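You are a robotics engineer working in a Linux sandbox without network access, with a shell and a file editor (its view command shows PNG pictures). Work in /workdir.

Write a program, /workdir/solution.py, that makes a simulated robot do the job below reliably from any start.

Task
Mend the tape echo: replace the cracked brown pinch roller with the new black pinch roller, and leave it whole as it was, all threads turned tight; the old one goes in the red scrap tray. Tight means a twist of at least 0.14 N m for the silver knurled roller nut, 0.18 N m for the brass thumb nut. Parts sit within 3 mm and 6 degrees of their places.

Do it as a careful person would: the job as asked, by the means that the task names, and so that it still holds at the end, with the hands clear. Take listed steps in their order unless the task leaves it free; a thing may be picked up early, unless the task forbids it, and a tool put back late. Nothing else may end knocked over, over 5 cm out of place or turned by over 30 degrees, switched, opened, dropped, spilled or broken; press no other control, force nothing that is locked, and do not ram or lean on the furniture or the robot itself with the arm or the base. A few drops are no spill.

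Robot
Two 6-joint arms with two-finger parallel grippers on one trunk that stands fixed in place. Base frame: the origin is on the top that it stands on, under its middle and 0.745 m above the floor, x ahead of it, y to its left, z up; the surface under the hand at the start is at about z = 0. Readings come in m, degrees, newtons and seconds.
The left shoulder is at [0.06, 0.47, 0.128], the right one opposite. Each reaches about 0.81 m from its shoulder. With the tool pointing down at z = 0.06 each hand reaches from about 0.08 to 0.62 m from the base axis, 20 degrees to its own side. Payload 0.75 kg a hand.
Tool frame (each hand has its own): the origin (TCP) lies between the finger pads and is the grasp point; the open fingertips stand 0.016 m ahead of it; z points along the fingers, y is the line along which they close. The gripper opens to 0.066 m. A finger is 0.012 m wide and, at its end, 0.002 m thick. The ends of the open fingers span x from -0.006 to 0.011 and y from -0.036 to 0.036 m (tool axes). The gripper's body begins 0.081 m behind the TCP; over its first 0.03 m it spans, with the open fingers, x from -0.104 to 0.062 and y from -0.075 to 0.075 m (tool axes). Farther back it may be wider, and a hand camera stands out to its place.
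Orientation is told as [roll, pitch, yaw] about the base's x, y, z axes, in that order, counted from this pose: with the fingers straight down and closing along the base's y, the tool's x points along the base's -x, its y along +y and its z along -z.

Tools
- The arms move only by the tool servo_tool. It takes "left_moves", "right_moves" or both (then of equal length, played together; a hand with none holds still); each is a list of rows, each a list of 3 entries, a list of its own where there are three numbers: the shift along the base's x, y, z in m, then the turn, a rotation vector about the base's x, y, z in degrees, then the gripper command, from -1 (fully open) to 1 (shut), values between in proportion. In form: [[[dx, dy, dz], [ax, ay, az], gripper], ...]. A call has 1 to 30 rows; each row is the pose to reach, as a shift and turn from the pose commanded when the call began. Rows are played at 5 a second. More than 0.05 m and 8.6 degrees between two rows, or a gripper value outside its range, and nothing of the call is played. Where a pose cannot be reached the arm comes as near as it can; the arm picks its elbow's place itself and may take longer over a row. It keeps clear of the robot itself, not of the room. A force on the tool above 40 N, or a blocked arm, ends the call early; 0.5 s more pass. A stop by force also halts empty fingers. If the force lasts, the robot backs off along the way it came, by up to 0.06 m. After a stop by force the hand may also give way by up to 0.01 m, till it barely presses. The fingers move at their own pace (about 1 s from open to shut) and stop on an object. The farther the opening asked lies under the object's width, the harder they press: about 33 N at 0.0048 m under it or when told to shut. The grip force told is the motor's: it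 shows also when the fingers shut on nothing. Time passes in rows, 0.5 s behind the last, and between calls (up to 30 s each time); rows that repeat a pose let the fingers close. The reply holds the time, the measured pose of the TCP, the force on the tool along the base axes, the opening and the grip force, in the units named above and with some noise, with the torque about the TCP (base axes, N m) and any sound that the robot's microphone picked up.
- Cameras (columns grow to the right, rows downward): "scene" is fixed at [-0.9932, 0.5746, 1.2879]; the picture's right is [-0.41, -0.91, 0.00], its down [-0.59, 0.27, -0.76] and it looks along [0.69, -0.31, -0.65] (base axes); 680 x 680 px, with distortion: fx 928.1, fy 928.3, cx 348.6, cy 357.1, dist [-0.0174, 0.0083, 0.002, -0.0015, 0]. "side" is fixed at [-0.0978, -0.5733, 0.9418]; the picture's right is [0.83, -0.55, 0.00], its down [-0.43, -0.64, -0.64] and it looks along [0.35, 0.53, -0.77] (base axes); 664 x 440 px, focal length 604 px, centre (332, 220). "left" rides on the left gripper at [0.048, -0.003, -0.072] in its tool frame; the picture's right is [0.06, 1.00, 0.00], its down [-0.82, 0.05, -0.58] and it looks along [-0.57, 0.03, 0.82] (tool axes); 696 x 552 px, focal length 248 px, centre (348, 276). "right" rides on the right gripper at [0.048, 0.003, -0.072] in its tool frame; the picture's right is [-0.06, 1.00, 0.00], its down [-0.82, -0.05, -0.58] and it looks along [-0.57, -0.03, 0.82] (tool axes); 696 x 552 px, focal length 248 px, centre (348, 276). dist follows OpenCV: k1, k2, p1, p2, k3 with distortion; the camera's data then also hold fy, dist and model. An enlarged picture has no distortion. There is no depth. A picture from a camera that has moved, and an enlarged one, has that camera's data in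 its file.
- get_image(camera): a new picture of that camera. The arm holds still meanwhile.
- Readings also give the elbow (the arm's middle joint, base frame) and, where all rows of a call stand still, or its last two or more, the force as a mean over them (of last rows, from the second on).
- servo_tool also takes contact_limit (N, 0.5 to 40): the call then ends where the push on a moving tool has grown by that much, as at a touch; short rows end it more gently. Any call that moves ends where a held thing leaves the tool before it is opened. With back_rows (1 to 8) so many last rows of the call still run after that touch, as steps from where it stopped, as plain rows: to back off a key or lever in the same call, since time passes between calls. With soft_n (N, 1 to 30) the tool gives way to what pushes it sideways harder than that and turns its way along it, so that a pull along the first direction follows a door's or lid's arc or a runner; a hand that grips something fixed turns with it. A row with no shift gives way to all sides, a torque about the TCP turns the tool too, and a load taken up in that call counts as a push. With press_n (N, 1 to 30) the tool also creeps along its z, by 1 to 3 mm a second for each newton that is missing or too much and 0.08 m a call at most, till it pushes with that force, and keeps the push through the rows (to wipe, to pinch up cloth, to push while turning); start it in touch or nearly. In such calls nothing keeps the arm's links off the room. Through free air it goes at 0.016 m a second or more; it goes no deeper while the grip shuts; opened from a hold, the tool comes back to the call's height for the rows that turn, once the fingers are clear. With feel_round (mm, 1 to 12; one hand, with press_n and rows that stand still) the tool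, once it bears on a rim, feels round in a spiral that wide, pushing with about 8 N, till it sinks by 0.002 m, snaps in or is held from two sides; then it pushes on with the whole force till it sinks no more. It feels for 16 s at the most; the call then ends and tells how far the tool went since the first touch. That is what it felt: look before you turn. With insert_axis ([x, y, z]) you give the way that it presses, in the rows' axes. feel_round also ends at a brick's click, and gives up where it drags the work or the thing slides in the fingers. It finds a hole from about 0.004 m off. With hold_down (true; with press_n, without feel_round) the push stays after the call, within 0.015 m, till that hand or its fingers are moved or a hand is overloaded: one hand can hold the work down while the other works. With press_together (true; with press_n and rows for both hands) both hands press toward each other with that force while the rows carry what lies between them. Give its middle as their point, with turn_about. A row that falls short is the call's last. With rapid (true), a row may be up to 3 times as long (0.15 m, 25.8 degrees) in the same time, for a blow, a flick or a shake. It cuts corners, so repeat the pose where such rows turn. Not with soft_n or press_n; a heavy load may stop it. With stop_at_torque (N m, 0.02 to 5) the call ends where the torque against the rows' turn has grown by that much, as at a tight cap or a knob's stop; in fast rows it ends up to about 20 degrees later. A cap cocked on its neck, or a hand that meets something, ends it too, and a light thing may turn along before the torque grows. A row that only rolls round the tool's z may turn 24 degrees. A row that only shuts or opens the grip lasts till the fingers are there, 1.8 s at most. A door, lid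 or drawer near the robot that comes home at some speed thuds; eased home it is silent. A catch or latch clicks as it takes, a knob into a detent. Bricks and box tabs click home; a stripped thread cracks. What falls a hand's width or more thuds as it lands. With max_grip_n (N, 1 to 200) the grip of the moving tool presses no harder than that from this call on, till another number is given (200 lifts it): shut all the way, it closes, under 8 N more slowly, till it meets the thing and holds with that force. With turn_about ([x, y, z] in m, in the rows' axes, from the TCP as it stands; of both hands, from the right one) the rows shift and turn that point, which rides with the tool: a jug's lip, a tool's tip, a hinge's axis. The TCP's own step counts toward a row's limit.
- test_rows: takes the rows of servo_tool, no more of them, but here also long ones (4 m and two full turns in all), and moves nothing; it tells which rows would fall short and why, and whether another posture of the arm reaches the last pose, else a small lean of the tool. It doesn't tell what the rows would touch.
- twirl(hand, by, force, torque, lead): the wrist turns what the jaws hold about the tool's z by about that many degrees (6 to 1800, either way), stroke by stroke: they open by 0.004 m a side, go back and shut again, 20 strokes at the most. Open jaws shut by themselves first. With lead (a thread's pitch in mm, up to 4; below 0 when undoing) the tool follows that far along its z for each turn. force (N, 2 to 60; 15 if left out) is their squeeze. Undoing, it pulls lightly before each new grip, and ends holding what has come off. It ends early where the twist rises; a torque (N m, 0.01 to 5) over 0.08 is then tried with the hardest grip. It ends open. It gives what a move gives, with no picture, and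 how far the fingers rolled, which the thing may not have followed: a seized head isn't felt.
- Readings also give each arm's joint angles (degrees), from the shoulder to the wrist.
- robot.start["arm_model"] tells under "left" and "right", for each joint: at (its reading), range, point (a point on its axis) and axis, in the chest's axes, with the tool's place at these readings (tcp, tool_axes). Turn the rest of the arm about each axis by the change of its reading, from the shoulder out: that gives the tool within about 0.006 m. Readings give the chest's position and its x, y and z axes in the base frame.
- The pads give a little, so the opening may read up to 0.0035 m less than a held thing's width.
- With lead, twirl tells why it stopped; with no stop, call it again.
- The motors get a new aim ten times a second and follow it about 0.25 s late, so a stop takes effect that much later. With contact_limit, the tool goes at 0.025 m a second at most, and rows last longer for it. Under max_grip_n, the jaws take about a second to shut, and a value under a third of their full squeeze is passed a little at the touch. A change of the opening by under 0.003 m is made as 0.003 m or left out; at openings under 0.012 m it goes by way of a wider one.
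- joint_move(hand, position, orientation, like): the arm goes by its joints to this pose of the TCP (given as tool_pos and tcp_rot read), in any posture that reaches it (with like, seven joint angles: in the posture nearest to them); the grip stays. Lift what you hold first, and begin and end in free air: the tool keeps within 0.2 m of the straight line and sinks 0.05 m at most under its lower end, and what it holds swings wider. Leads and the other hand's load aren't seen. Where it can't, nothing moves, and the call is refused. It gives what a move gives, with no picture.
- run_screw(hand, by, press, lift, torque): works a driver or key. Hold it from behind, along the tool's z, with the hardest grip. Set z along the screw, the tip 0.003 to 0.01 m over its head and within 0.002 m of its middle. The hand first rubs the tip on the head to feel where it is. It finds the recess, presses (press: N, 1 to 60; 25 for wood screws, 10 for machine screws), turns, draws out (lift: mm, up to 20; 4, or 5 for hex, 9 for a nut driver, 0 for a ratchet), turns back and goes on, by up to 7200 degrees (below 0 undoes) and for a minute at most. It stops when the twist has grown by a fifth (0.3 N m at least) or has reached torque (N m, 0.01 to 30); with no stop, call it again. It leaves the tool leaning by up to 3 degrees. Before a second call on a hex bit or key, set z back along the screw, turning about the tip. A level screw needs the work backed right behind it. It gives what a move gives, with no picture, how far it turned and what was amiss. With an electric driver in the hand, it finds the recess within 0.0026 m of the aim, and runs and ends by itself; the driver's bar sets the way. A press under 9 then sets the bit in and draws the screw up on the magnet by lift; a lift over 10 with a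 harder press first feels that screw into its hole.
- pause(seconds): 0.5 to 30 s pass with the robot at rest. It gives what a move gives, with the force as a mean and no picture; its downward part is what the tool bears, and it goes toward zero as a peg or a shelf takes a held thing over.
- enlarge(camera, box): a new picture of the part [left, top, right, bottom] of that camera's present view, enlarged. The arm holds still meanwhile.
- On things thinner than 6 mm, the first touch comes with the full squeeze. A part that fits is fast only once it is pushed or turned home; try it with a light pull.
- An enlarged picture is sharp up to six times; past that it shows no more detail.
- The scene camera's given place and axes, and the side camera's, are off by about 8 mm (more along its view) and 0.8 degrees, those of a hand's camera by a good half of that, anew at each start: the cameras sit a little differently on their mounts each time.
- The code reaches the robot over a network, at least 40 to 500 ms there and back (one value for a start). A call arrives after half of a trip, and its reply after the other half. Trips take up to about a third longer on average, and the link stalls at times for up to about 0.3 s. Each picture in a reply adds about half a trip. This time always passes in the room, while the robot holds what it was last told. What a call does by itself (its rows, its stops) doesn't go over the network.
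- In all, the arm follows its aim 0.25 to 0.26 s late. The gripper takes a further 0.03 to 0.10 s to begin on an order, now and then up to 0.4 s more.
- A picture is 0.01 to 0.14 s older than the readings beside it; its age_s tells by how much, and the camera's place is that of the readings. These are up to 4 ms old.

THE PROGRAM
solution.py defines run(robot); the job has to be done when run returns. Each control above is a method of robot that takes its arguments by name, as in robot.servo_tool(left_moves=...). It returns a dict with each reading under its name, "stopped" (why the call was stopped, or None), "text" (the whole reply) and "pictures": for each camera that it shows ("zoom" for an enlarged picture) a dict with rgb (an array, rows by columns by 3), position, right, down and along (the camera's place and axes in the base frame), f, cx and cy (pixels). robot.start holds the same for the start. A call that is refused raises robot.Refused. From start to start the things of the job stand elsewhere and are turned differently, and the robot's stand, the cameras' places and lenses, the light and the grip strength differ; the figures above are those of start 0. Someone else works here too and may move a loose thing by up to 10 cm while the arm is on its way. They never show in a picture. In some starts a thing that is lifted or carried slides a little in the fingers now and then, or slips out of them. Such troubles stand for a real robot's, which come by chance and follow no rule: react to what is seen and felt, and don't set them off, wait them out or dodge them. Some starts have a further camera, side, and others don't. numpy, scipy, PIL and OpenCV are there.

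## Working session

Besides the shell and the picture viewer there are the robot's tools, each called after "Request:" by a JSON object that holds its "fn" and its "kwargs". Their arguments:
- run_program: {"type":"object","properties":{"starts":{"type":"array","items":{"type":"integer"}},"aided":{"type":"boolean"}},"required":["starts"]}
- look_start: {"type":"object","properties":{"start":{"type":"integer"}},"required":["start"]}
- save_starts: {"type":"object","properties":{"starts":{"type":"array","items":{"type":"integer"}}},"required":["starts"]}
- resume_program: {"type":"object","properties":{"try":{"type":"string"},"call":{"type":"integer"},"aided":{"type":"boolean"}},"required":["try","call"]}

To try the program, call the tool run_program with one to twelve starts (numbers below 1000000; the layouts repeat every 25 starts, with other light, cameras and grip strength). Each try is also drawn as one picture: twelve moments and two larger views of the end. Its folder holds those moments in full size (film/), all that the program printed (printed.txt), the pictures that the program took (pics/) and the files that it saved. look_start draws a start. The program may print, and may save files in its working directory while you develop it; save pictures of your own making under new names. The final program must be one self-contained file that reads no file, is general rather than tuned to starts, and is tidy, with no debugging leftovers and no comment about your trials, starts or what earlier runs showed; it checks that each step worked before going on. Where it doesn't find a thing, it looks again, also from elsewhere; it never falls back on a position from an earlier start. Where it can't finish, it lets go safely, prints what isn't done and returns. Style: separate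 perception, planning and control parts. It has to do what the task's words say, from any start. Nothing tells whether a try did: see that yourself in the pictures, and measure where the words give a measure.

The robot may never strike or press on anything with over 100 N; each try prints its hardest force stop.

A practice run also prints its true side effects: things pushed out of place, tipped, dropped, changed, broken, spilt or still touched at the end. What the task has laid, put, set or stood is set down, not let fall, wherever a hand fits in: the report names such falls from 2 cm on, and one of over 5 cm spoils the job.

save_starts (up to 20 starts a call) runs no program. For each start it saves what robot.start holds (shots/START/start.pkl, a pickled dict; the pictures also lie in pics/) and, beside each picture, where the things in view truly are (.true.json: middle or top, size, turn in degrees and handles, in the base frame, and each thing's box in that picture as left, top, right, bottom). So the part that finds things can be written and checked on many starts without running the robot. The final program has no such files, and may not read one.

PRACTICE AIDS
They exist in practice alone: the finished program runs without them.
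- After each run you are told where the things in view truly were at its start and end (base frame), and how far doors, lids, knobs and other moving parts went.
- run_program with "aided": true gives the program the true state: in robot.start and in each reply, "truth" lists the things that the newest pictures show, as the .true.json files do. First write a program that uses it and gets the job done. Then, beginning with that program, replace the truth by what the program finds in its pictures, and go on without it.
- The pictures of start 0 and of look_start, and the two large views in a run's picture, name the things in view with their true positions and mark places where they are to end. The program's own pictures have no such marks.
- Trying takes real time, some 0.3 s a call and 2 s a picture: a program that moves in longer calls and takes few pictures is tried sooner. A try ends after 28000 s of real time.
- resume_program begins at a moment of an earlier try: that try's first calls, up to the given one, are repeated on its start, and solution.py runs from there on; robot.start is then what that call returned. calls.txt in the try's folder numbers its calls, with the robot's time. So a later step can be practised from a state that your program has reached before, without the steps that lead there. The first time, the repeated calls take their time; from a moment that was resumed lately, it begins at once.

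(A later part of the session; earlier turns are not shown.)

```bash
cd /workdir && wc runs/014_start6/trace.txt && cut -c1-190 runs/014_start6/trace.txt | head -190
```

```text
  372  4672 24170 runs/014_start6/trace.txt
0 0s  ===== 0 find the tape echo, the new roller and the tray
3 3s  find_mount True [-0.3 1.1 -3.2 0.3 -0.1 0.2]
6 7s  find_mount True [-5.5 3.4 2.3 -0.0 0.1 0.2]
8 10s  fit_in deck [-1.0 -1.6 -2.1 -0.6 1.0 0.7] m276 s0.97 d0.2
8 10s  fit_in deck [-4.1 25.1 -2.1 -0.6 1.0 0.7] m277 s0.97 d0.2
8 10s  fit_in deck [1.1 -9.9 -5.7 0.5 -2.6 0.7] m177 s0.62 d0.4
8 10s  fit_in deck [2.1 -28.2 -2.1 -0.6 1.0 0.7] m277 s0.97 d0.2
8 10s  fit_in deck [-2.1 17.1 -4.8 0.6 -3.0 0.7] m168 s0.59 d0.4
8 10s  fit_in deck [-5.3 -3.3 4.6 2.6 2.5 -4.7] m119 s0.63 d1.1
9 10s  fit_in deck [-0.1 -0.1 -0.0 0.0 -0.0 0.0] m277 s0.97 d0.5
11 18s  fit_in deck [2.8 -0.5 0.6 0.6 -0.1 -0.1] m183 s0.98 d0.3
13 23s  fit_in deck [-0.5 0.9 0.1 -0.0 -0.3 -0.1] m161 s1.00 d0.3
16 32s  fit_in deck [1.5 0.5 0.5 -0.0 0.0 0.0] m203 s0.99 d0.2
18 38s  fit_in deck [-0.3 0.4 -0.3 -0.0 -0.1 0.0] m230 s0.98 d0.3
18 38s  calibrate [-0.1 -0.5 0.2 -0.4 -0.3 -2.6] [-5.5 3.9 2.3 -0.0 0.1 0.2] (227.6 -163.4 0.2 y23 l0.2)
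20 48s  travel 2 (9.6 -11.0 289.8 y-23 l14.5) miss 0.4
22 48s  fit_in new roller [6.5 0.9 20.3 9.8 17.5 0.0] m55 s0.56 d0.9
23 48s  fit_in new roller [-2.1 -4.7 23.2 -4.5 -1.3 -0.0] m48 s0.48 d1.2
24 48s  fit_in new roller [2.4 2.6 -0.5 4.3 -0.4 -0.0] m20 s0.21 d3.8
25 48s  fit_in new roller [2.9 -2.5 -5.5 -4.9 35.9 -0.0] m39 s0.36 d2.5
26 55s  travel 1 (31.1 -269.6 289.6 y-23 l14.5) miss 1.6
28 55s  fit_in new roller [-1.8 0.1 9.2 13.4 -21.8 -0.0] m30 s0.29 d1.0
29 55s  fit_in new roller [-9.9 7.0 -6.8 -30.4 0.4 0.0] m33 s0.31 d2.2
30 55s  fit_in new roller [5.7 -0.5 -5.3 12.9 27.8 0.0] m25 s0.23 d2.4
31 55s  fit_in new roller [3.8 15.7 -2.4 -7.3 -6.3 0.0] m33 s0.33 d2.2
32 61s  travel 1 (-94.0 -412.2 289.9 y-23 l14.5) miss 3.0
34 61s  fit_in new roller [-0.7 1.3 9.5 -0.8 -12.1 -0.0] m72 s0.72 d0.7
34 61s  _note new roller (-125.9 -254.6 15.9 y-0 l32.7)
35 65s  travel 1 (-43.6 -292.4 299.8 y-23 l0.2) miss 2.4
37 70s  fit_in deck [2.7 6.4 4.4 0.2 3.4 1.0] m176 s0.92 d0.4
37 70s  fit_in deck [-0.6 -0.9 -1.5 -1.1 -3.5 0.6] m145 s0.81 d0.5
37 70s  fit_in deck [4.4 -20.4 4.4 0.2 3.4 1.0] m177 s0.92 d0.4
37 70s  fit_in deck [-0.5 -10.5 0.5 -2.5 3.9 2.2] m125 s0.57 d0.5
37 70s  fit_in deck [0.2 12.6 1.8 -1.2 -4.7 0.6] m118 s0.55 d0.6
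37 70s  fit_in deck [2.8 4.2 4.0 -4.9 6.3 5.6] m123 s0.46 d0.8
38 70s  fit_in deck [0.0 -0.0 0.1 -0.0 -0.0 -0.0] m178 s0.93 d0.6
40 77s  fit_in deck [1.0 1.3 -3.7 -0.5 0.1 -0.6] m133 s1.00 d0.9
43 86s  fit_in deck [4.9 -2.0 0.0 0.2 1.6 0.7] m208 s0.89 d0.5
43 86s  calibrate [0.3 0.8 -1.4 -3.8 1.1 -0.5] [-1.7 0.8 -3.2 0.3 -0.1 0.2] (240.7 -153.8 0.0 y25 l1.5)
43 86s  >search scrap tray
45 94s   travel 2 (184.6 323.2 294.7 y-25 l12.9) miss 3.8
46 94s   fit_in scrap tray [1.1 -1.9 -14.2 0.2 3.2 5.0] m106 s0.96 d0.9
46 94s   _note scrap tray (146.9 302.2 -10.2 y-35 l3.2)
47 98s  travel 1 (268.1 504.8 306.7 y-25 l1.5) miss 2.7
48 98s  grip r (-44.6 -290.6 302.1 y-23 l0.5) F[0, 0, 0] Mz0.02 w66.1 g0
48 98s  CHECKPOINT 1
48 98s  ===== 1 take off the left brass thumb nut
48 98s  >unscrew left brass thumb nut
48 98s   >reach_for left brass thumb nut
49 103s    travel 1 (0.0 76.0 193.0 y-105 l0.0) miss 4.1
50 103s    fit_in deck [-0.5 -0.8 0.1 -0.1 0.1 0.0] m181 s0.96 d0.3
50 103s    fit_in left brass thumb nut [-0.0 1.0 1.5 1.4 -3.5 -0.0] m64 s0.79 d0.5
50 103s    _note left brass thumb nut (-0.0 77.0 125.0 y0 l0.0)
53 109s    settle 3 [-0.1 0.2 1.9 0.2 -0.5 0.1]
54 109s    fit_in deck [0.2 -0.2 0.7 0.0 -0.1 -0.0] m163 s0.92 d0.2
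54 109s    fit_in left brass thumb nut [0.6 0.7 1.3 -2.6 0.0 0.0] m72 s0.91 d0.3
54 109s    _note left brass thumb nut (0.6 77.7 125.0 y0 l0.0)
56 112s    settle 2 [0.2 0.0 -0.1 -0.1 -0.3 0.0]
58 116s    advance 2 of 14.1 left -0.7 r (0.2 77.6 142.3 y-105 l0.4) F[-1, -2, -1] Mz0.00 w39.9 g0
59 117s   grip r (0.8 77.4 142.4 y-105 l0.3) F[0, 3, -1] Mz0.10 w26.6 g33
60 121s   roll q6 -164.3 lead -0.7 r (2.0 77.1 143.2 y-146 l0.3) F[0, 1, -9] Mz-0.02 w26.2 g34
61 125s   roll q6 164.5 lead 0.5 r (0.5 76.9 144.3 y-115 l0.3) F[-1, -2, -1] Mz0.03 w35.3 g0
62 125s   fit_in deck [0.3 0.1 -0.3 -0.0 0.1 -0.0] m156 s0.95 d0.2
63 127s   settle 1 [-0.4 0.5 -1.2 0.2 -0.2 -0.1]
64 132s   roll q6 -164.1 lead -0.8 r (0.5 76.1 146.0 y-146 l0.4) F[-1, -2, -3] Mz-0.01 w26.9 g33
65 136s   roll q6 164.5 lead 0.5 r (0.2 76.1 146.1 y-115 l0.4) F[0, 0, 1] Mz0.01 w35.0 g0
66 136s   fit_in deck [0.2 0.0 0.1 0.0 0.0 0.0] m157 s0.95 d0.2
67 141s   roll q6 -163.9 lead -1.1 r (0.1 75.7 146.8 y-146 l0.5) F[-1, -2, 0] Mz-0.05 w26.9 g19
68 145s   roll q6 165.0 lead -0.0 r (0.2 75.9 147.1 y-115 l0.4) F[0, -1, 0] Mz0.01 w35.0 g0
69 145s   fit_in deck [-0.0 -0.1 0.1 0.0 -0.0 0.0] m153 s0.93 d0.2
71 149s   settle 2 [-0.3 -0.3 -0.2 0.5 0.0 0.1]
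72 153s   roll q6 -164.2 lead -0.7 r (0.8 76.3 147.0 y-146 l0.6) F[0, 3, 0] Mz-0.03 w26.2 g17
73 158s   roll q6 164.2 lead 0.8 r (0.4 76.2 147.3 y-115 l0.5) F[0, 0, 0] Mz-0.01 w35.3 g0
74 158s   fit_in deck [0.2 0.0 -0.1 0.0 -0.0 -0.0] m155 s0.93 d0.2
75 162s   roll q6 -164.1 lead -0.9 r (0.0 75.9 148.3 y-146 l0.6) F[0, 1, 0] Mz-0.01 w25.9 g18
76 167s   roll q6 164.1 lead 0.8 r (-0.3 76.3 148.7 y-114 l0.5) F[1, 3, 0] Mz0.00 w36.0 g0
77 167s   fit_in deck [-0.2 0.1 -0.1 -0.0 0.0 -0.0] m158 s0.95 d0.2
79 170s   settle 2 [-0.2 0.3 -0.0 0.8 -0.1 -0.1]
80 175s   roll q6 -164.2 lead -0.7 r (0.2 76.1 148.1 y-146 l0.7) F[0, 2, -1] Mz0.01 w25.9 g18
81 179s   roll q6 164.5 lead 0.4 r (0.1 76.0 148.5 y-115 l0.7) F[-1, 0, -1] Mz0.00 w36.0 g0
82 179s   fit_in deck [-0.1 -0.3 -0.0 -0.0 -0.0 0.0] m157 s0.94 d0.2
84 183s   settle 2 [-0.1 0.2 -0.4 0.6 -0.3 -0.1]
85 187s   roll q6 -164.2 lead -0.8 r (0.3 76.1 149.7 y-146 l0.7) F[1, 2, -3] Mz0.03 w25.9 g20
86 191s   roll q6 164.3 lead 0.6 r (0.1 76.1 150.2 y-115 l0.7) F[0, 1, 0] Mz0.02 w36.0 g0
87 191s   fit_in deck [-0.1 0.2 0.1 -0.0 -0.0 -0.0] m158 s0.94 d0.2
90 197s   settle 3 [0.4 0.1 -0.4 -0.0 -0.0 -0.2]
91 201s   roll q6 -164.3 lead -0.7 r (0.3 75.4 150.6 y-146 l0.1) F[0, 0, 0] Mz0.00 w26.6 g18
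94 206s   advance 3 of 5.0 left -0.5 r (0.9 75.1 156.1 y-146 l0.4) F[1, 1, -1] Mz0.00 w26.2 g18
94 206s  >put (-85.0 -60.0 70.0 y-0 l0.0)
97 218s   travel 3 (-84.9 -59.3 109.2 y4 l0.1) miss 0.6
98 218s   fit_in left brass thumb nut [1.1 -0.7 1.9 1.1 -1.8 0.0] m49 s0.78 d0.4
98 218s   see_load held (0.6 0.5 17.3 y-0 l0.0)
98 218s   fit_in deck [0.4 0.7 -0.3 -0.1 0.0 -0.0] m90 s0.97 d0.4
99 220s   settle 1 [0.3 -0.5 0.4 0.2 -0.2 -0.0]
100 220s   fit_in left brass thumb nut [0.3 -0.1 -0.6 1.1 1.9 0.0] m44 s0.71 d0.4
100 220s   see_load held (0.2 0.4 18.0 y-0 l0.0)
100 220s   fit_in deck [-0.2 -0.1 -0.2 -0.0 -0.2 -0.1] m77 s0.96 d0.5
105 229s   advance 5 of 11.4 left 0.8 r (-83.1 -59.8 88.3 y4 l0.2) F[-1, 0, 4] Mz-0.03 w26.2 g17
106 230s   grip r (-83.1 -59.8 88.3 y4 l0.2) F[1, 2, 0] Mz0.05 w40.3 g0
108 232s   fit_in deck [-0.0 -0.3 -0.1 0.1 0.2 0.1] m135 s0.97 d0.2
108 232s   fit_in left brass thumb nut [-0.4 0.1 1.1 -1.1 -1.2 -0.0] m61 s0.84 d0.6
108 232s   _note left brass thumb nut (-83.7 -59.3 70.0 y4 l0.0)
109 234s  grip r (-83.8 -59.9 140.6 y4 l0.7) F[-2, 0, -1] Mz-0.02 w40.3 g0
109 234s  CHECKPOINT 2
109 234s  ===== 2 take off the right brass thumb nut
109 234s  >unscrew right brass thumb nut
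109 234s   >reach_for right brass thumb nut
111 241s    travel 2 (0.0 -76.0 193.0 y-120 l0.0) miss 1.4
112 241s    fit_in deck [-0.4 0.8 -0.3 0.2 -0.1 -0.0] m156 s0.90 d0.3
112 241s    fit_in right brass thumb nut [0.7 -0.1 2.2 -2.0 -1.3 0.0] m66 s0.86 d0.5
112 241s    _note right brass thumb nut (0.7 -76.1 125.0 y-0 l0.0)
114 246s    settle 2 [0.5 0.2 -0.1 0.4 -0.7 0.0]
115 246s    fit_in deck [0.8 0.4 0.8 -0.0 0.1 -0.1] m108 s0.98 d0.3
115 246s    fit_in right brass thumb nut [-0.0 0.2 2.1 -0.8 0.4 0.0] m74 s0.93 d0.3
115 246s    _note right brass thumb nut (0.7 -75.9 125.0 y-0 l0.0)
117 250s    settle 2 [-0.4 0.2 -1.0 0.4 -0.2 0.2]
119 253s    advance 2 of 15.0 left -0.8 r (-0.5 -76.1 142.3 y-120 l0.6) F[0, 1, -1] Mz0.05 w40.3 g0
122 258s    settle 3 [-0.5 0.0 0.7 0.5 0.2 0.3]
123 259s   grip r (1.0 -75.7 142.3 y-120 l0.5) F[2, 2, -1] Mz0.00 w25.9 g33
124 263s   roll q6 -164.3 lead -0.7 r (1.7 -77.4 142.8 y-165 l0.7) F[2, 0, -4] Mz-0.02 w25.9 g34
125 268s   roll q6 164.6 lead 0.4 r (0.2 -75.3 143.5 y-134 l0.5) F[1, 2, 0] Mz-0.03 w35.7 g0
126 268s   fit_in deck [0.6 0.0 -0.0 -0.0 0.2 -0.0] m121 s0.96 d0.2
127 270s   settle 1 [0.4 0.5 0.2 0.7 0.3 -0.0]
128 274s   roll q6 -164.1 lead -0.9 r (-0.0 -77.4 144.2 y-165 l1.1) F[3, 0, -1] Mz-0.07 w25.5 g33
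129 278s   roll q6 164.9 lead 0.1 r (-1.2 -75.7 144.9 y-134 l1.1) F[-1, -2, -1] Mz0.07 w35.7 g0
130 278s   fit_in deck [-0.5 0.2 0.1 -0.0 -0.2 0.1] m116 s0.94 d0.2
131 280s   settle 1 [0.4 -0.1 -1.2 -0.2 0.3 -0.2]
132 285s   roll q6 -164.1 lead -0.9 r (0.6 -77.5 146.9 y-166 l0.4) F[1, -1, 0] Mz-0.02 w25.9 g18
133 289s   roll q6 164.5 lead 0.5 r (-0.7 -76.1 147.3 y-134 l0.1) F[1, 2, 0] Mz0.00 w36.0 g0
134 289s   fit_in deck [0.1 -0.3 -0.3 -0.0 0.2 -0.1] m125 s0.95 d0.2
136 293s   settle 2 [0.4 -0.3 -0.3 0.1 0.3 -0.0]
137 297s   roll q6 -163.9 lead -1.0 r (0.4 -77.2 146.8 y-166 l0.7) F[1, -1, 0] Mz-0.01 w25.9 g18
138 301s   roll q6 164.5 lead 0.5 r (-0.4 -76.3 147.1 y-134 l0.6) F[0, 0, 0] Mz-0.03 w36.0 g0
139 301s   fit_in deck [0.0 -0.1 -0.0 0.0 0.0 -0.0] m126 s0.98 d0.2
142 306s   settle 3 [0.5 0.9 0.3 0.2 -0.1 -0.1]
143 311s   roll q6 -164.2 lead -0.7 r (0.6 -77.2 147.1 y-166 l0.2) F[0, 0, 0] Mz0.01 w25.9 g19
144 315s   roll q6 164.6 lead 0.4 r (-0.0 -75.7 147.7 y-134 l0.1) F[0, -1, -1] Mz0.01 w36.0 g0
145 315s   fit_in deck [0.8 -0.3 -0.4 0.0 0.4 -0.1] m113 s0.86 d0.3
146 317s   settle 1 [0.3 -0.1 -0.6 0.5 0.7 -0.1]
147 322s   roll q6 -163.9 lead -1.0 r (0.6 -76.7 148.7 y-166 l1.1) F[1, -1, -3] Mz-0.06 w25.9 g19
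148 326s   roll q6 164.6 lead 0.4 r (-0.1 -75.6 149.1 y-134 l1.0) F[0, 0, 0] Mz0.02 w36.0 g0
149 326s   fit_in deck [0.5 -0.2 -0.8 -0.0 0.2 0.1] m111 s0.85 d0.3
151 330s   settle 2 [-0.1 -0.2 -1.0 0.2 0.2 0.2]
152 334s   roll q6 -164.2 lead -0.8 r (-0.3 -77.1 149.7 y-166 l0.4) F[-1, -1, 0] Mz-0.01 w25.9 g17
153 339s   roll q6 164.4 lead 0.5 r (-0.5 -75.6 150.2 y-135 l0.1) F[0, 0, 0] Mz0.00 w36.0 g0
154 339s   fit_in deck [-1.7 0.6 1.2 -0.1 -0.9 0.2] m121 s0.93 d0.2
157 344s   settle 3 [0.4 -0.6 0.7 -0.1 -0.3 -0.0]
158 348s   roll q6 -164.1 lead -0.9 r (0.5 -77.2 149.3 y-166 l0.4) F[2, 0, -1] Mz-0.01 w25.9 g18
160 352s   advance 2 of 5.0 left -0.5 r (0.3 -76.1 154.8 y-166 l0.4) F[1, 1, 0] Mz-0.01 w25.9 g19
160 352s  >put (-85.0 -110.0 70.0 y-0 l0.0)
163 362s   travel 3 (-85.8 -109.0 107.9 y29 l0.4) miss 1.6
164 362s   fit_in right brass thumb nut [0.7 -2.2 1.2 2.1 -0.7 0.0] m50 s0.81 d0.4
164 362s   see_load held (-0.0 1.0 16.7 y-0 l0.0)
164 362s   fit_in deck [0.3 -1.0 0.1 -0.0 0.0 -0.0] m78 s1.00 d0.2
165 364s   settle 1 [-0.9 -0.4 0.2 0.0 -0.0 0.0]
166 364s   fit_in right brass thumb nut [-0.1 -0.6 0.1 1.5 1.1 0.0] m53 s0.85 d0.3
166 364s   see_load held (0.1 0.4 16.6 y-0 l0.0)
166 364s   fit_in deck [0.1 -0.0 -0.1 -0.1 -0.0 -0.0] m71 s0.97 d0.2
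171 373s   advance 5 of 12.6 left 0.8 r (-82.2 -110.2 86.9 y29 l0.4) F[-2, -2, 7] Mz-0.03 w25.9 g18
172 374s   grip r (-81.4 -109.7 86.7 y29 l0.7) F[1, 2, 5] Mz-0.04 w39.9 g0
174 377s   fit_in deck [-0.3 -0.0 -0.1 -0.0 0.1 0.1] m116 s0.97 d0.2
174 377s   fit_in right brass thumb nut [0.2 -0.1 1.1 0.7 -0.8 -0.0] m66 s0.87 d0.5
174 377s   _note right brass thumb nut (-82.1 -109.9 70.0 y29 l0.0)
175 378s  grip r (-80.6 -110.3 137.4 y29 l1.4) F[0, 1, 0] Mz-0.03 w39.9 g0
175 378s  CHECKPOINT 3
175 378s  ===== 3 take off the lid
175 378s  >reach_for lid
177 383s   travel 2 (16.9 0.0 192.6 y-0 l14.0) miss 1.2
178 383s   fit_in deck [-1.1 -0.7 0.1 0.0 0.0 0.0] m195 s0.98 d0.2
178 383s   fit_in lid [0.1 0.0 0.1 -0.1 0.3 0.0] m120 s0.93 d0.3
178 383s   _note lid (0.1 0.0 70.1 y0 l0.0)
180 387s   settle 2 [-0.5 0.1 0.8 -0.3 0.3 -0.0]
181 387s   fit_in deck [0.6 0.2 0.2 -0.0 0.2 -0.0] m143 s0.98 d0.2
181 387s   fit_in lid [-0.0 0.1 -0.1 -0.1 0.2 0.0] m118 s0.94 d0.2
181 387s   _note lid (0.1 0.1 70.0 y0 l0.0)
182 389s   settle 1 [0.5 -0.2 -0.1 -0.4 0.3 -0.1]
186 396s   advance 4 of 25.0 left -0.1 r (4.7 1.1 144.0 y0 l13.9) F[-1, -2, -1] Mz-0.02 w66.1 g0
188 400s   settle 2 [-0.3 0.5 -0.4 -0.2 0.2 -0.1]
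189 401s  grip r (4.8 -0.1 144.7 y0 l13.9) F[1, 1, 1] Mz0.02 w55.6 g23
189 401s  >put (155.3 31.1 0.0 y-0 l0.0)
191 408s   travel 2 (160.1 30.9 94.7 y0 l13.9) miss 0.7
192 408s   fit_in lid [-0.5 0.3 0.3 -0.1 -0.2 0.1] m101 s0.93 d0.3
192 408s   see_load held (-12.9 0.1 73.4 y0 l14.0)
193 410s   settle 1 [1.0 -0.3 1.7 0.0 -0.2 0.0]
194 410s   fit_in lid [-0.0 -0.0 0.0 0.0 0.0 -0.0] m100 s0.92 d0.3
194 410s   see_load held (-12.9 0.1 73.4 y0 l14.0)
199 419s   advance 5 of 18.4 left 9.4 r (160.6 31.5 75.8 y0 l13.9) F[2, 3, 5] Mz0.10 w55.6 g22
200 420s   grip r (160.7 31.3 75.7 y0 l13.9) F[1, 2, 1] Mz-0.03 w65.5 g0
202 423s   fit_in lid [-0.1 -0.1 0.1 -0.2 -0.3 0.1] m123 s0.95 d0.3
202 423s   _note lid (155.3 32.1 1.5 y-0 l0.0)
```

```bash
cd /workdir && cut -c1-190 runs/014_start14/trace.txt
```

```text
0 0s  ===== 0 find the tape echo, the new roller and the tray
3 2s  find_mount True [6.1 -0.2 -2.4 0.2 0.1 -0.2]
6 6s  find_mount True [6.4 1.4 -6.8 0.4 0.1 0.1]
8 8s  fit_in deck [7.3 5.8 -0.6 -4.0 -0.7 2.9] m219 s1.00 d0.3
8 8s  fit_in deck [-0.4 31.5 -0.6 -4.0 -0.7 2.9] m219 s1.00 d0.3
8 8s  fit_in deck [3.1 -17.8 -0.6 -4.1 -0.7 2.9] m218 s1.00 d0.3
8 8s  fit_in deck [1.2 -2.8 22.8 3.8 13.6 3.3] m195 s0.75 d0.4
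8 8s  fit_in deck [-6.6 -1.5 7.8 -5.2 -6.2 -3.5] m126 s0.52 d1.0
8 8s  fit_in deck [-2.0 -5.2 -4.3 -2.4 0.1 2.9] m154 s0.45 d0.4
9 8s  fit_in deck [0.1 0.1 0.1 -0.0 0.0 -0.0] m218 s1.00 d0.9
11 15s  fit_in deck [2.4 4.9 0.1 0.2 -0.6 0.0] m214 s0.99 d0.3
13 20s  fit_in deck [-0.2 -0.2 -0.0 0.0 -0.3 -0.0] m193 s0.99 d0.2
16 28s  fit_in deck [-0.4 0.2 0.4 -0.3 0.1 0.1] m189 s0.98 d0.3
18 33s  fit_in deck [-0.2 0.9 -0.3 -0.0 -0.4 -0.1] m239 s1.00 d0.3
18 33s  calibrate [-0.3 0.0 -0.3 3.6 -1.2 -2.7] [6.5 1.6 -6.8 0.4 0.1 0.1] (327.8 -152.4 -0.2 y16 l0.6)
20 42s  travel 2 (-86.9 5.2 291.0 y-16 l14.9) miss 1.4
22 42s  fit_in new roller [2.7 2.4 6.7 2.2 0.1 0.0] m93 s0.87 d0.9
22 42s  _note new roller (-181.1 -221.3 10.7 y-0 l0.0)
23 46s  travel 1 (-32.9 -248.5 289.4 y-16 l14.9) miss 0.5
25 49s  travel 1 (-138.9 -405.9 289.5 y-16 l14.9) miss 1.5
27 51s  travel 1 (-104.0 -280.7 299.8 y-16 l0.6) miss 1.3
29 55s  fit_in deck [4.6 -0.2 -16.1 -1.9 3.5 -2.0] m161 s0.77 d0.5
29 55s  fit_in deck [3.5 -3.9 12.3 -3.2 3.5 -2.2] m165 s0.65 d0.4
29 55s  fit_in deck [10.8 -0.0 -20.1 -4.7 3.6 -2.5] m159 s0.69 d0.4
29 55s  fit_in deck [-6.5 -0.4 -12.9 1.8 -4.2 -2.0] m147 s0.91 d0.5
29 55s  fit_in deck [-0.7 -2.3 -6.1 -3.0 -5.2 -1.3] m144 s0.77 d0.5
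29 55s  fit_in deck [15.4 -4.2 -11.9 1.7 -6.5 8.1] m145 s0.82 d0.4
31 63s  fit_in deck [-5.5 0.6 -8.7 4.9 -2.9 1.3] m107 s0.39 d0.4
31 63s  fit_in deck [9.0 -4.4 -6.2 -1.1 -6.2 6.5] m112 s0.75 d0.5
31 63s  fit_in deck [-6.7 5.3 -15.3 -0.7 13.0 -3.5] m131 s0.73 d0.4
31 63s  fit_in deck [4.2 -24.3 -12.8 5.4 -1.3 1.0] m107 s0.39 d0.4
31 63s  fit_in deck [10.1 1.5 -14.7 -0.4 12.1 -2.6] m97 s0.51 d0.4
31 63s  fit_in deck [10.1 -5.6 8.5 5.2 4.6 -3.0] m94 s0.58 d0.5
34 76s  fit_in deck [-13.2 -8.8 -12.9 -0.1 -1.7 -4.9] m164 s0.61 d0.5
34 76s  fit_in deck [-12.0 11.9 -13.6 -3.6 -1.6 -1.4] m147 s0.55 d0.6
34 76s  fit_in deck [0.3 -7.1 1.1 -5.1 -1.5 0.1] m134 s0.58 d0.8
34 76s  fit_in deck [-1.1 4.2 -2.0 -6.8 -1.4 1.7] m130 s0.48 d0.9
34 76s  fit_in deck [-2.7 6.7 -16.8 3.1 -0.7 -3.4] m105 s0.66 d1.0
34 76s  fit_in deck [-9.3 -1.3 -0.9 -0.6 -4.9 -3.2] m133 s0.95 d0.7
34 76s  Traceback (most recent call last):
  File "solution.py", line 1599, in run
    try: step()
         ~~~~^^
  File "solution.py", line 1449, in survey
    left.search_deck(views)
    ~~~~~~~~~~~~~~~~^^^^^^^
  File "solution.py", line 1180, in search_deck
    raise Setback("the tape echo is not in sight")
<run_path>.Setback: the tape echo is not in sight
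```

View /workdir/runs/014_start6/film.png

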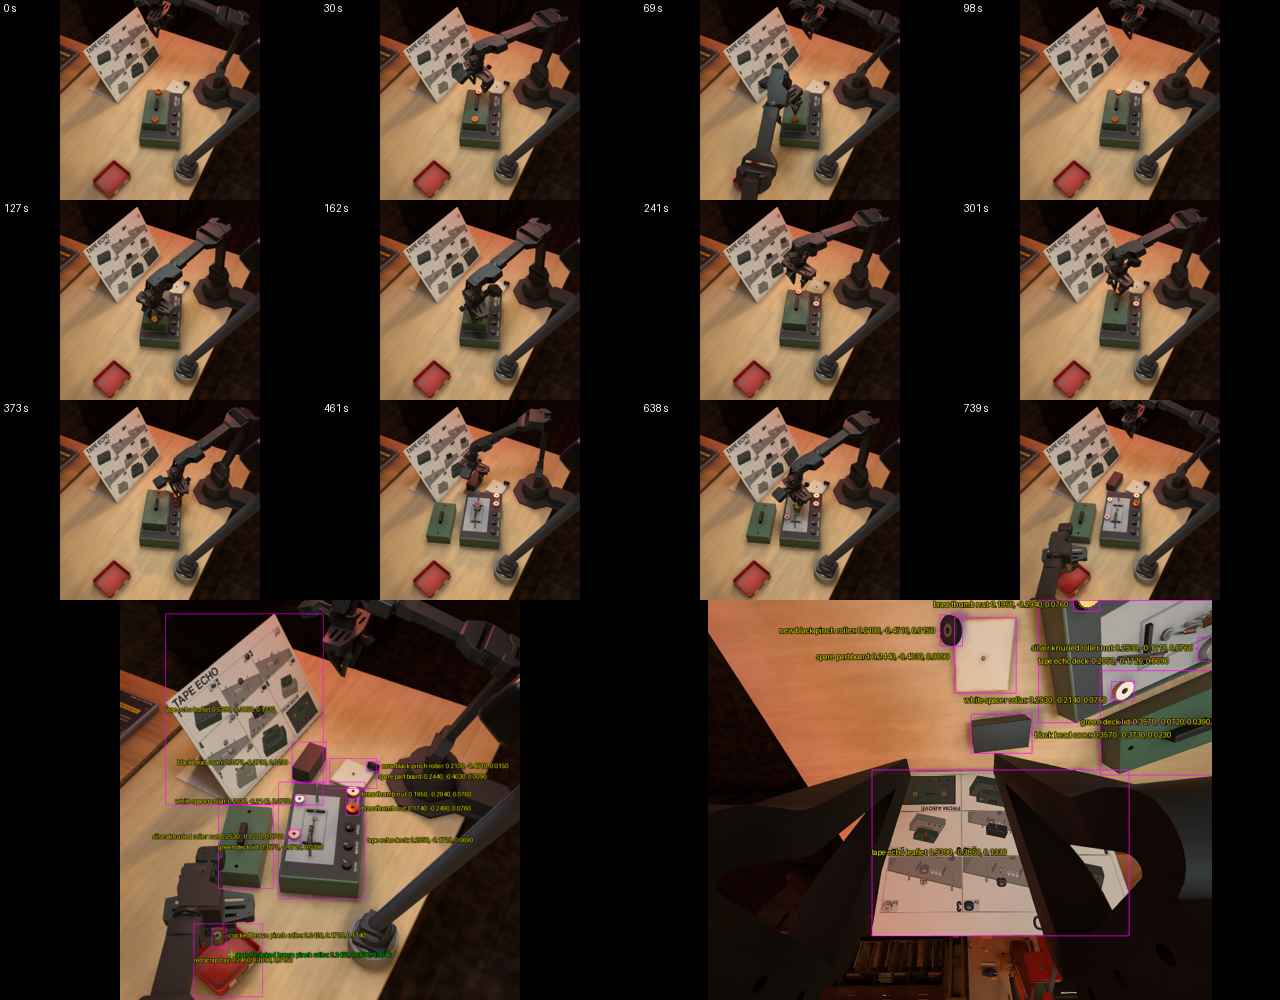

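```bash
cd /workdir && cut -c1-170 runs/014_start6/trace.txt | sed -n '191,400p' | grep -v "roll q6" 
```

```text
203 424s  grip r (171.9 29.8 124.9 y-0 l13.9) F[-4, -5, -3] Mz-0.02 w65.5 g0
203 424s  CHECKPOINT 4
203 424s  ===== 4 take off the head cover
203 424s  >reach_for head cover
205 430s   travel 2 (0.0 0.0 162.0 y90 l0.0) miss 1.3
206 430s   fit_in deck [0.7 -0.6 -0.6 0.2 -0.1 -0.0] m305 s0.99 d0.1
206 430s   fit_in head cover [0.0 0.0 0.0 -0.1 0.5 0.0] m74 s1.00 d0.2
206 430s   _note head cover (0.0 0.0 70.0 y0 l0.0)
207 433s   settle 1 [0.9 0.5 1.3 0.2 -0.1 0.2]
208 433s   fit_in deck [0.5 -0.1 0.4 0.1 0.0 0.0] m254 s0.94 d0.1
208 433s   fit_in head cover [-0.1 -0.1 -0.2 -0.0 -0.9 0.0] m72 s0.97 d0.2
208 433s   _note head cover (-0.1 -0.0 70.0 y0 l0.0)
211 440s   advance 3 of 24.4 left 0.6 r (-0.0 1.3 112.5 y90 l0.3) F[0, 1, 1] Mz-0.01 w60.5 g0
214 444s   settle 3 [-0.3 0.6 -0.9 0.6 -0.2 0.2]
215 446s  grip r (-0.7 0.0 112.9 y90 l0.6) F[-1, 0, 2] Mz0.00 w46.9 g22
215 446s  >put (34.1 -244.4 0.0 y-20 l0.0)
216 449s   <servo_tool>  heard: pop
217 453s   travel 2 (33.6 -244.2 62.9 y70 l0.6) miss 1.0
218 453s   fit_in head cover [-1.0 -0.3 0.0 -0.1 0.3 -0.0] m59 s0.98 d0.1
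218 453s   see_load held (0.1 0.4 42.9 y90 l0.4)
219 455s   settle 1 [-0.8 0.1 -0.5 -0.1 0.0 -0.0]
220 455s   fit_in head cover [0.0 0.0 0.0 -0.0 0.1 0.0] m60 s1.00 d0.1
220 455s   see_load held (0.1 0.4 42.9 y90 l0.4)
225 465s   advance 5 of 20.9 left 8.5 r (37.5 -243.9 43.4 y70 l0.4) F[-4, -2, 9] Mz0.00 w46.9 g22
226 466s   grip r (39.1 -243.9 43.3 y70 l0.7) F[-1, -1, 2] Mz0.01 w60.9 g0
228 468s   fit_in head cover [0.4 0.8 -0.0 0.1 0.9 0.1] m74 s1.00 d0.2
228 468s   _note head cover (37.7 -243.6 0.5 y-20 l0.0)
229 470s  grip r (38.9 -243.5 91.8 y70 l0.7) F[2, 3, 0] Mz0.00 w60.9 g0
229 470s  CHECKPOINT 5
229 470s  ===== 5 take off the silver roller nut
229 470s  >unscrew silver roller nut
229 470s   >reach_for silver roller nut
232 480s    travel 3 (0.0 -24.2 166.0 y-120 l0.0) miss 2.4
233 480s    fit_in deck [-1.4 1.3 0.2 -0.2 -0.3 -0.0] m318 s0.97 d0.3
233 480s    fit_in silver roller nut [0.9 0.4 1.0 1.8 -1.8 -0.0] m68 s0.83 d0.6
233 480s    _note silver roller nut (0.9 -23.8 99.0 y0 l0.0)
236 486s    settle 3 [0.1 -0.3 1.2 -0.2 -0.1 0.7]
237 486s    fit_in deck [0.6 0.3 -0.0 -0.1 0.2 -0.0] m252 s0.99 d0.2
237 486s    fit_in silver roller nut [0.1 0.4 1.1 2.9 -0.1 0.0] m59 s0.72 d0.5
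237 486s    _note silver roller nut (1.0 -23.3 100.1 y0 l0.0)
242 495s    settle 5 [0.1 -0.8 1.1 -0.1 -0.1 0.6]
244 498s    advance 2 of 12.9 left 0.0 r (1.2 -22.8 118.1 y-121 l0.2) F[-2, 0, -2] Mz-0.02 w37.1 g0
247 503s    settle 3 [0.8 1.3 -1.3 0.3 -0.4 0.6]
248 504s   grip r (0.8 -24.3 119.5 y-121 l0.2) F[0, -1, 0] Mz0.01 w22.7 g33
251 512s   fit_in deck [-0.0 -0.6 0.1 0.1 0.0 -0.1] m231 s0.94 d0.2
253 516s   settle 2 [0.2 0.0 -0.8 0.1 -0.3 0.4]
256 524s   fit_in deck [0.3 0.4 -0.1 -0.1 0.1 0.1] m226 s0.94 d0.2
259 530s   settle 3 [-0.5 -0.8 -2.3 0.4 0.3 0.0]
262 538s   fit_in deck [-0.2 -0.4 0.1 0.1 -0.0 -0.0] m225 s0.93 d0.2
265 544s   settle 3 [0.1 -0.0 0.8 0.3 -0.4 0.2]
268 552s   fit_in deck [-0.0 0.2 0.0 -0.0 0.0 0.0] m227 s0.93 d0.2
269 554s   settle 1 [0.2 0.2 -0.9 0.7 -0.1 0.1]
272 563s   fit_in deck [-0.0 -0.1 -0.0 0.0 -0.0 -0.0] m231 s0.94 d0.2
274 567s   settle 2 [0.1 -0.5 0.2 -0.1 0.1 -0.0]
277 576s   fit_in deck [0.3 -0.1 0.1 -0.0 -0.0 0.0] m233 s0.94 d0.2
278 578s   settle 1 [-0.1 0.0 -1.5 0.4 0.2 0.1]
281 587s   fit_in deck [-0.4 -0.1 -0.1 0.0 -0.0 -0.0] m240 s0.95 d0.2
283 591s   settle 2 [0.1 -0.3 -0.1 -0.1 0.2 0.1]
285 597s   advance 1 of 5.0 left -0.6 r (1.5 -22.9 129.8 y-157 l0.3) F[2, 2, 2] Mz0.00 w23.4 g18
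285 597s  >put (40.0 28.0 70.0 y-0 l0.0)
288 608s   travel 3 (40.0 28.0 109.8 y-7 l0.1) miss 1.3
289 608s   fit_in silver roller nut [-0.1 -0.2 0.6 -0.4 -1.9 -0.0] m48 s0.79 d0.4
289 608s   see_load held (-0.1 0.2 19.1 y-0 l0.0)
289 608s   fit_in deck [-0.6 -0.8 0.1 -0.0 0.1 0.1] m189 s0.96 d0.2
290 610s   settle 1 [0.1 0.1 0.5 -0.1 0.1 -0.1]
291 610s   fit_in silver roller nut [0.1 -0.0 -0.1 1.2 1.6 -0.0] m47 s0.77 d0.4
291 610s   see_load held (-0.2 0.2 19.3 y-0 l0.0)
291 610s   fit_in deck [-0.2 0.1 0.2 -0.0 -0.0 0.0] m175 s0.97 d0.1
294 616s   advance 3 of 11.6 left -0.3 r (40.0 27.9 88.5 y-7 l0.2) F[0, -2, -1] Mz0.00 w23.4 g18
295 618s   grip r (40.1 28.8 88.4 y-7 l0.4) F[0, 1, 0] Mz-0.02 w37.4 g0
297 620s   fit_in deck [-0.3 -0.0 -0.4 -0.0 -0.0 0.0] m239 s0.92 d0.2
297 620s   fit_in silver roller nut [0.7 0.5 -0.3 3.5 1.8 0.0] m61 s0.76 d0.6
297 620s   _note silver roller nut (41.0 28.4 70.0 y-7 l0.0)
298 621s  grip r (40.7 29.2 138.2 y-7 l0.5) F[2, 4, 1] Mz-0.01 w37.4 g0
298 621s  CHECKPOINT 6
298 621s  ===== 6 take off the spacer
298 621s  >reach_for spacer
299 625s   travel 1 (0.0 -24.2 156.0 y45 l0.0) miss 2.5
300 625s   fit_in deck [0.9 0.4 -0.4 0.1 0.1 -0.0] m312 s0.98 d0.2
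300 625s   fit_in spacer [-0.3 -0.2 0.6 0.1 -1.5 -0.0] m74 s0.94 d0.6
300 625s   _note spacer (-0.3 -24.4 88.6 y0 l0.0)
302 629s   settle 2 [0.3 -0.5 0.4 0.4 -0.3 -0.3]
303 629s   fit_in deck [0.4 -0.3 0.4 0.0 -0.0 -0.0] m254 s0.98 d0.1
303 629s   fit_in spacer [-0.1 -0.1 0.0 1.3 -1.5 -0.0] m63 s0.79 d0.4
303 629s   _note spacer (-0.4 -24.4 88.6 y0 l0.0)
308 638s   settle 5 [-1.1 -0.4 -0.6 0.2 -0.1 -0.2]
310 642s   advance 2 of 13.7 left -0.2 r (0.9 -23.9 106.3 y45 l0.2) F[2, 2, 1] Mz0.00 w34.3 g0
312 645s   settle 2 [-0.1 0.0 0.2 0.3 -0.4 -0.2]
313 646s  grip r (-0.8 -24.0 106.5 y45 l0.5) F[2, 0, 0] Mz0.01 w20.6 g22
313 646s  >put (40.0 -75.0 70.0 y-0 l0.0)
315 651s   travel 2 (39.8 -74.5 107.9 y30 l0.5) miss 1.7
316 651s   fit_in spacer [-0.5 0.7 -0.3 0.5 0.6 -0.0] m46 s0.75 d0.5
316 651s   see_load held (-0.1 0.3 18.2 y-0 l0.0)
316 651s   fit_in deck [-0.6 1.0 0.4 -0.0 -0.4 -0.0] m137 s0.94 d0.2
317 653s   settle 1 [-0.2 -0.4 -0.0 0.0 0.1 -0.1]
318 653s   fit_in spacer [-0.2 -0.0 -0.1 0.7 -2.2 -0.0] m44 s0.73 d0.5
318 653s   see_load held (0.1 0.3 18.3 y-0 l0.0)
318 653s   fit_in deck [-0.0 -0.3 0.4 0.1 -0.1 -0.0] m124 s0.94 d0.2
321 659s   advance 3 of 12.2 left 0.2 r (40.5 -74.6 88.0 y30 l0.1) F[-2, -2, -2] Mz-0.02 w20.6 g22
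322 660s   grip r (40.8 -74.7 88.3 y30 l0.1) F[-3, -2, -1] Mz0.01 w34.7 g0
324 662s   fit_in deck [-0.3 0.2 -0.5 0.0 0.1 0.0] m224 s0.95 d0.3
324 662s   fit_in spacer [0.8 -0.4 0.6 -0.4 -0.4 0.0] m77 s1.00 d0.6
324 662s   _note spacer (41.2 -74.3 70.0 y30 l0.0)
325 664s  grip r (42.2 -74.5 140.1 y30 l0.4) F[-1, 0, -1] Mz0.01 w34.7 g0
325 664s  CHECKPOINT 7
325 664s  ===== 7 put the old roller in the scrap tray
325 664s  >reach_for old roller
326 667s   travel 1 (0.0 -24.2 142.0 y90 l0.0) miss 1.2
327 667s   fit_in deck [1.3 -0.7 -0.4 -0.1 0.4 0.0] m336 s0.97 d0.2
327 667s   fit_in old roller [-0.1 -0.9 2.5 -0.5 1.2 0.0] m76 s0.79 d0.5
327 667s   _note old roller (-0.1 -25.1 76.5 y0 l0.0)
330 673s   settle 3 [-0.5 -0.6 0.3 -0.3 -0.3 0.3]
331 673s   fit_in deck [0.2 0.0 0.3 0.1 0.0 0.0] m280 s0.95 d0.1
331 673s   fit_in old roller [-0.0 -0.6 -0.3 1.7 -0.0 -0.0] m77 s0.79 d0.3
331 673s   _note old roller (-0.1 -25.7 76.1 y0 l0.0)
333 677s   settle 2 [-0.5 0.0 -0.9 0.3 -0.3 0.3]
336 682s   advance 3 of 17.9 left -0.3 r (-0.1 -25.9 93.9 y90 l0.5) F[-2, -1, -1] Mz0.02 w43.4 g0
337 684s  grip r (-0.3 -25.3 94.2 y90 l0.4) F[-1, -2, 0] Mz-0.03 w29.7 g23
337 684s  >put (30.0 113.0 70.0 y-0 l0.0)
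339 692s   travel 2 (30.2 113.4 108.0 y44 l0.4) miss 1.9
340 692s   fit_in old roller [-0.8 -0.3 -1.2 1.8 -0.5 0.0] m53 s0.65 d0.3
340 692s   see_load held (0.8 0.6 19.2 y-0 l0.0)
340 692s   fit_in deck [-0.8 -2.1 0.2 -0.0 -0.0 0.1] m105 s0.95 d0.3
341 695s   settle 1 [-0.3 -1.1 -0.8 -0.1 0.1 -0.1]
342 695s   fit_in old roller [-0.0 0.0 0.0 -1.0 -2.1 -0.0] m51 s0.62 d0.3
342 695s   see_load held (0.8 0.6 19.2 y-0 l0.0)
342 695s   fit_in deck [-0.3 0.2 0.3 -0.2 0.1 -0.0] m89 s0.89 d0.3
347 704s   advance 5 of 13.1 left 0.9 r (32.6 113.4 89.6 y44 l0.5) F[-2, -1, 0] Mz-0.03 w29.7 g23
348 705s   grip r (32.3 114.7 89.3 y44 l0.7) F[0, -1, 0] Mz-0.05 w43.7 g0
350 707s   fit_in deck [0.0 0.0 -0.6 0.1 -0.1 0.0] m152 s1.00 d0.4
350 707s   fit_in old roller [0.4 -0.2 2.2 -1.7 -1.1 -0.0] m76 s0.83 d0.5
350 707s   _note old roller (32.0 113.4 70.0 y44 l0.0)
352 714s  travel 2 (-44.7 -289.5 299.2 y-23 l0.1) miss 3.4
352 714s  >reach_for old roller
353 718s   travel 1 (32.0 113.4 138.0 y-91 l0.0) miss 2.4
354 718s   fit_in deck [-2.7 -1.5 5.1 0.8 -1.6 -0.4] m299 s0.87 d0.4
354 718s   fit_in old roller [1.9 0.1 2.3 -0.5 1.5 -0.0] m86 s0.89 d0.4
354 718s   _note old roller (33.3 114.8 70.0 y44 l0.0)
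358 725s   settle 4 [0.5 0.2 -0.2 -0.0 0.1 0.2]
359 725s   fit_in deck [-0.5 -0.8 0.8 -0.0 -0.1 0.0] m272 s0.85 d0.3
359 725s   fit_in old roller [-0.1 -0.1 1.4 -1.1 1.4 -0.0] m87 s0.87 d0.3
359 725s   _note old roller (33.3 114.7 70.0 y44 l0.0)
362 732s   advance 3 of 17.3 left 0.6 l (33.0 114.9 88.5 y-91 l0.1) F[-1, 1, 1] Mz0.04 w44.1 g0
363 733s  grip l (34.1 114.5 88.6 y-91 l0.2) F[-2, 4, 1] Mz0.02 w30.4 g22
365 738s  travel 2 (146.9 302.2 119.8 y-81 l0.0) miss 0.9
366 738s  fit_in old roller [-0.2 -1.0 0.3 0.1 -0.4 0.0] m77 s0.91 d0.3
366 738s  see_load held (-0.8 -0.2 18.3 y-0 l0.0)
366 738s  fit_in scrap tray [4.0 -5.3 -1.8 0.6 -0.4 0.8] m67 s0.93 d0.4
366 738s  _note scrap tray (147.5 295.8 -12.3 y-34 l2.9)
366 738s  >put (147.5 295.8 -8.3 y-34 l0.0)
366 738s  Traceback (most recent call last):
  File "solution.py", line 1599, in run
    try: step()
         ~~~~^^
  File "solution.py", line 1481, in scrap_old_roller
    left.put(raised(levelled(tray.pose), tray.FLOOR))
    ~~~~~~~~^^^^^^^^^^^^^^^^^^^^^^^^^^^^^^^^^^^^^^^^^
  File "solution.py", line 1542, in g
    try: r=f(*a,**k)
           ~^^^^^^^^
  File "solution.py", line 1349, in put
    self.line_up(place, 0.012, 0.0015)
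    ~~~~~~~~~~~~^^^^^^^^^^^^^^^^^^^^^^
  File "solution.py", line 1323, in line_up
    raise Setback(f"the {hand.side} hand has no way to put the {hand.load.name} there")
<run_path>.Setback: the left hand has no way to put the old roller there
```

```bash
cd /workdir && ls runs/014_start14/pics | tail -12; cat montage.py; cat off.py; cat ana.py
```

```text
028_zoom.json
028_zoom.png
031_right.json
031_right.png
033_right.json
033_right.png
037_left.json
037_left.png
040_left.json
040_left.png
044_left.json
044_left.png
import sys, cv2, numpy as np
def montage(files, out, cols, w):
    ims=[]
    for f in files:
        im=cv2.imread(f) if isinstance(f,str) else f
        s=w/im.shape[1]
        im=cv2.resize(im,None,fx=s,fy=s,interpolation=cv2.INTER_AREA if s<1 else cv2.INTER_CUBIC)
        if isinstance(f,str): cv2.putText(im,f[-32:],(3,12),0,0.4,(0,255,255),1)
        ims.append(im)
    h=max(i.shape[0] for i in ims)
    rows=(len(ims)+cols-1)//cols
    M=np.zeros((rows*h,cols*w,3),np.uint8)
    for k,i in enumerate(ims):
        M[k//cols*h:k//cols*h+i.shape[0],k%cols*w:k%cols*w+i.shape[1]]=i[:,:w]
    cv2.imwrite(out,M)
if __name__=='__main__':
    montage(sys.argv[4:],sys.argv[1],int(sys.argv[2]),int(sys.argv[3]))
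"""offline harness on the current sources"""
from ana import *
import time
exec(''.join(open('src/'+f).read() for f in ['a_head.py','b_edges.py','c_models.py','d_find.py']))
import surv as _s
def repic(p):
    q=Picture.__new__(Picture); q.__dict__.update(p.__dict__); return q
def survey(run):
    T,deck,P=_s.survey(run); return T,deck,[repic(p) for p in P]
save=_s.save; overlay=_s.overlay
import pickle, glob, json, os, re, numpy as np, cv2
from scipy.spatial.transform import Rotation as Rot
np.set_printoptions(precision=4,suppress=True,linewidth=170)
R0=np.diag([-1.,1,-1])
def rot_of(rpy): return Rot.from_euler('xyz',rpy,degrees=True).as_matrix()@R0
def load_log(run):
    out=[];f=open(run+'/log.pkl','rb')
    while True:
        try: out.append(pickle.load(f))
        except EOFError: break
    files=sorted(glob.glob(run+'/pics/*.png'))
    files=[x for x in files if not os.path.basename(x).startswith('000')]
    k=0
    for n,name,kw,r in out:
        for c,p in r['pictures'].items():
            if name=='start': p['file']=f'{run}/pics/000_{c}.png'
            else:
                p['file']=files[k] if k<len(files) else None;k+=1
    return out
def rgb(p): return cv2.imread(p['file'])[:,:,::-1].copy()
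def T_of(R,p):
    T=np.eye(4);T[:3,:3]=R;T[:3,3]=p;return T
def cam_T(p):
    R=np.array([p['right'],p['down'],p['along']]).T
    u,_,v=np.linalg.svd(R);return T_of(u@v,p['position'])
def tool_T(r,s='right'): return T_of(rot_of(r[s+'_tcp_rot']),r[s+'_tool_pos'])
def Rz(a): return Rot.from_euler('z',a,degrees=True).as_matrix()
def thing(r,name): return [t for t in r['truth'] if t['name']==name]
def app(T,P): return np.asarray(P)@T[:3,:3].T+T[:3,3]
def proj(p,T,P):
    Q=(np.asarray(P)-T[:3,3])@T[:3,:3]
    return Q[...,:2]/Q[...,2:]*p['f']+[p['cx'],p['cy']]
def rv(R): return Rot.from_matrix(R[:3,:3]).as_rotvec(degrees=True)
def axes_of(st,q,side='right'):
    am=st['arm_model'][side];chest=np.array(st['chest position']);T=np.eye(4);pts=[];ax=[]
    for j in (0,1,3,4,5,6):
        a=np.array(am['axis'][j]);a/=np.linalg.norm(a);c=np.array(am['point'][j])+chest
        pts.append(app(T,c));ax.append(T[:3,:3]@a)
        R=Rot.from_rotvec(a*np.radians(q[j]-am['at'][j])).as_matrix();T=T@T_of(R,c-R@c)
    return np.array(pts),np.array(ax)
def jac(st,r,side='right'):
    pts,ax=axes_of(st,r[side+'_joint angles'],side)
    return np.vstack([np.cross(ax,np.array(r[side+'_tool_pos'])-pts).T,ax.T])
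def scatter(x,y,c=None,title='',W=300,H=220,line=False):
    im=np.full((H,W,3),255,np.uint8);x=np.array(x,float);y=np.array(y,float)
    x0,x1,y0,y1=x.min(),x.max()+1e-9,y.min(),y.max()+1e-9
    U=lambda a,b:(int(35+(a-x0)/(x1-x0)*(W-42)),int(H-15-(b-y0)/(y1-y0)*(H-32)))
    for v in np.linspace(y0,y1,5): cv2.line(im,U(x0,v),U(x1,v),(220,220,220));cv2.putText(im,'%.2g'%v,(0,U(x0,v)[1]+3),0,.33,(0,0,0))
    cv2.putText(im,title,(40,11),0,.4,(0,0,0));cv2.putText(im,'%.3g'%x0,(30,H-2),0,.33,(0,0,0));cv2.putText(im,'%.3g'%x1,(W-35,H-2),0,.33,(0,0,0))
    if line: cv2.polylines(im,[np.int32([U(a,b) for a,b in zip(x,y)])],False,(150,150,150))
    for i,(a,b) in enumerate(zip(x,y)):
        k=0 if c is None else c[i]
        cv2.circle(im,U(a,b),2,(0,0,255) if k>0 else (255,0,0) if k<0 else (130,130,130),-1)
    return im
```

```bash
cd /workdir && python3 montage.py m.png 3 520 runs/014_start14/pics/037_left.png runs/014_start14/pics/040_left.png runs/014_start14/pics/044_left.png $(ls runs/014_start6/pics/*_left.png | sed -n '3,6p' | tail -4) && ls runs/014_start6/pics/*_left.png
```

```text
runs/014_start6/pics/000_left.png
runs/014_start6/pics/003_left.png
runs/014_start6/pics/047_left.png
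runs/014_start6/pics/048_left.png
runs/014_start6/pics/051_left.png
runs/014_start6/pics/055_left.png
runs/014_start6/pics/059_left.png
runs/014_start6/pics/402_left.png
runs/014_start6/pics/407_left.png
runs/014_start6/pics/414_left.png
```

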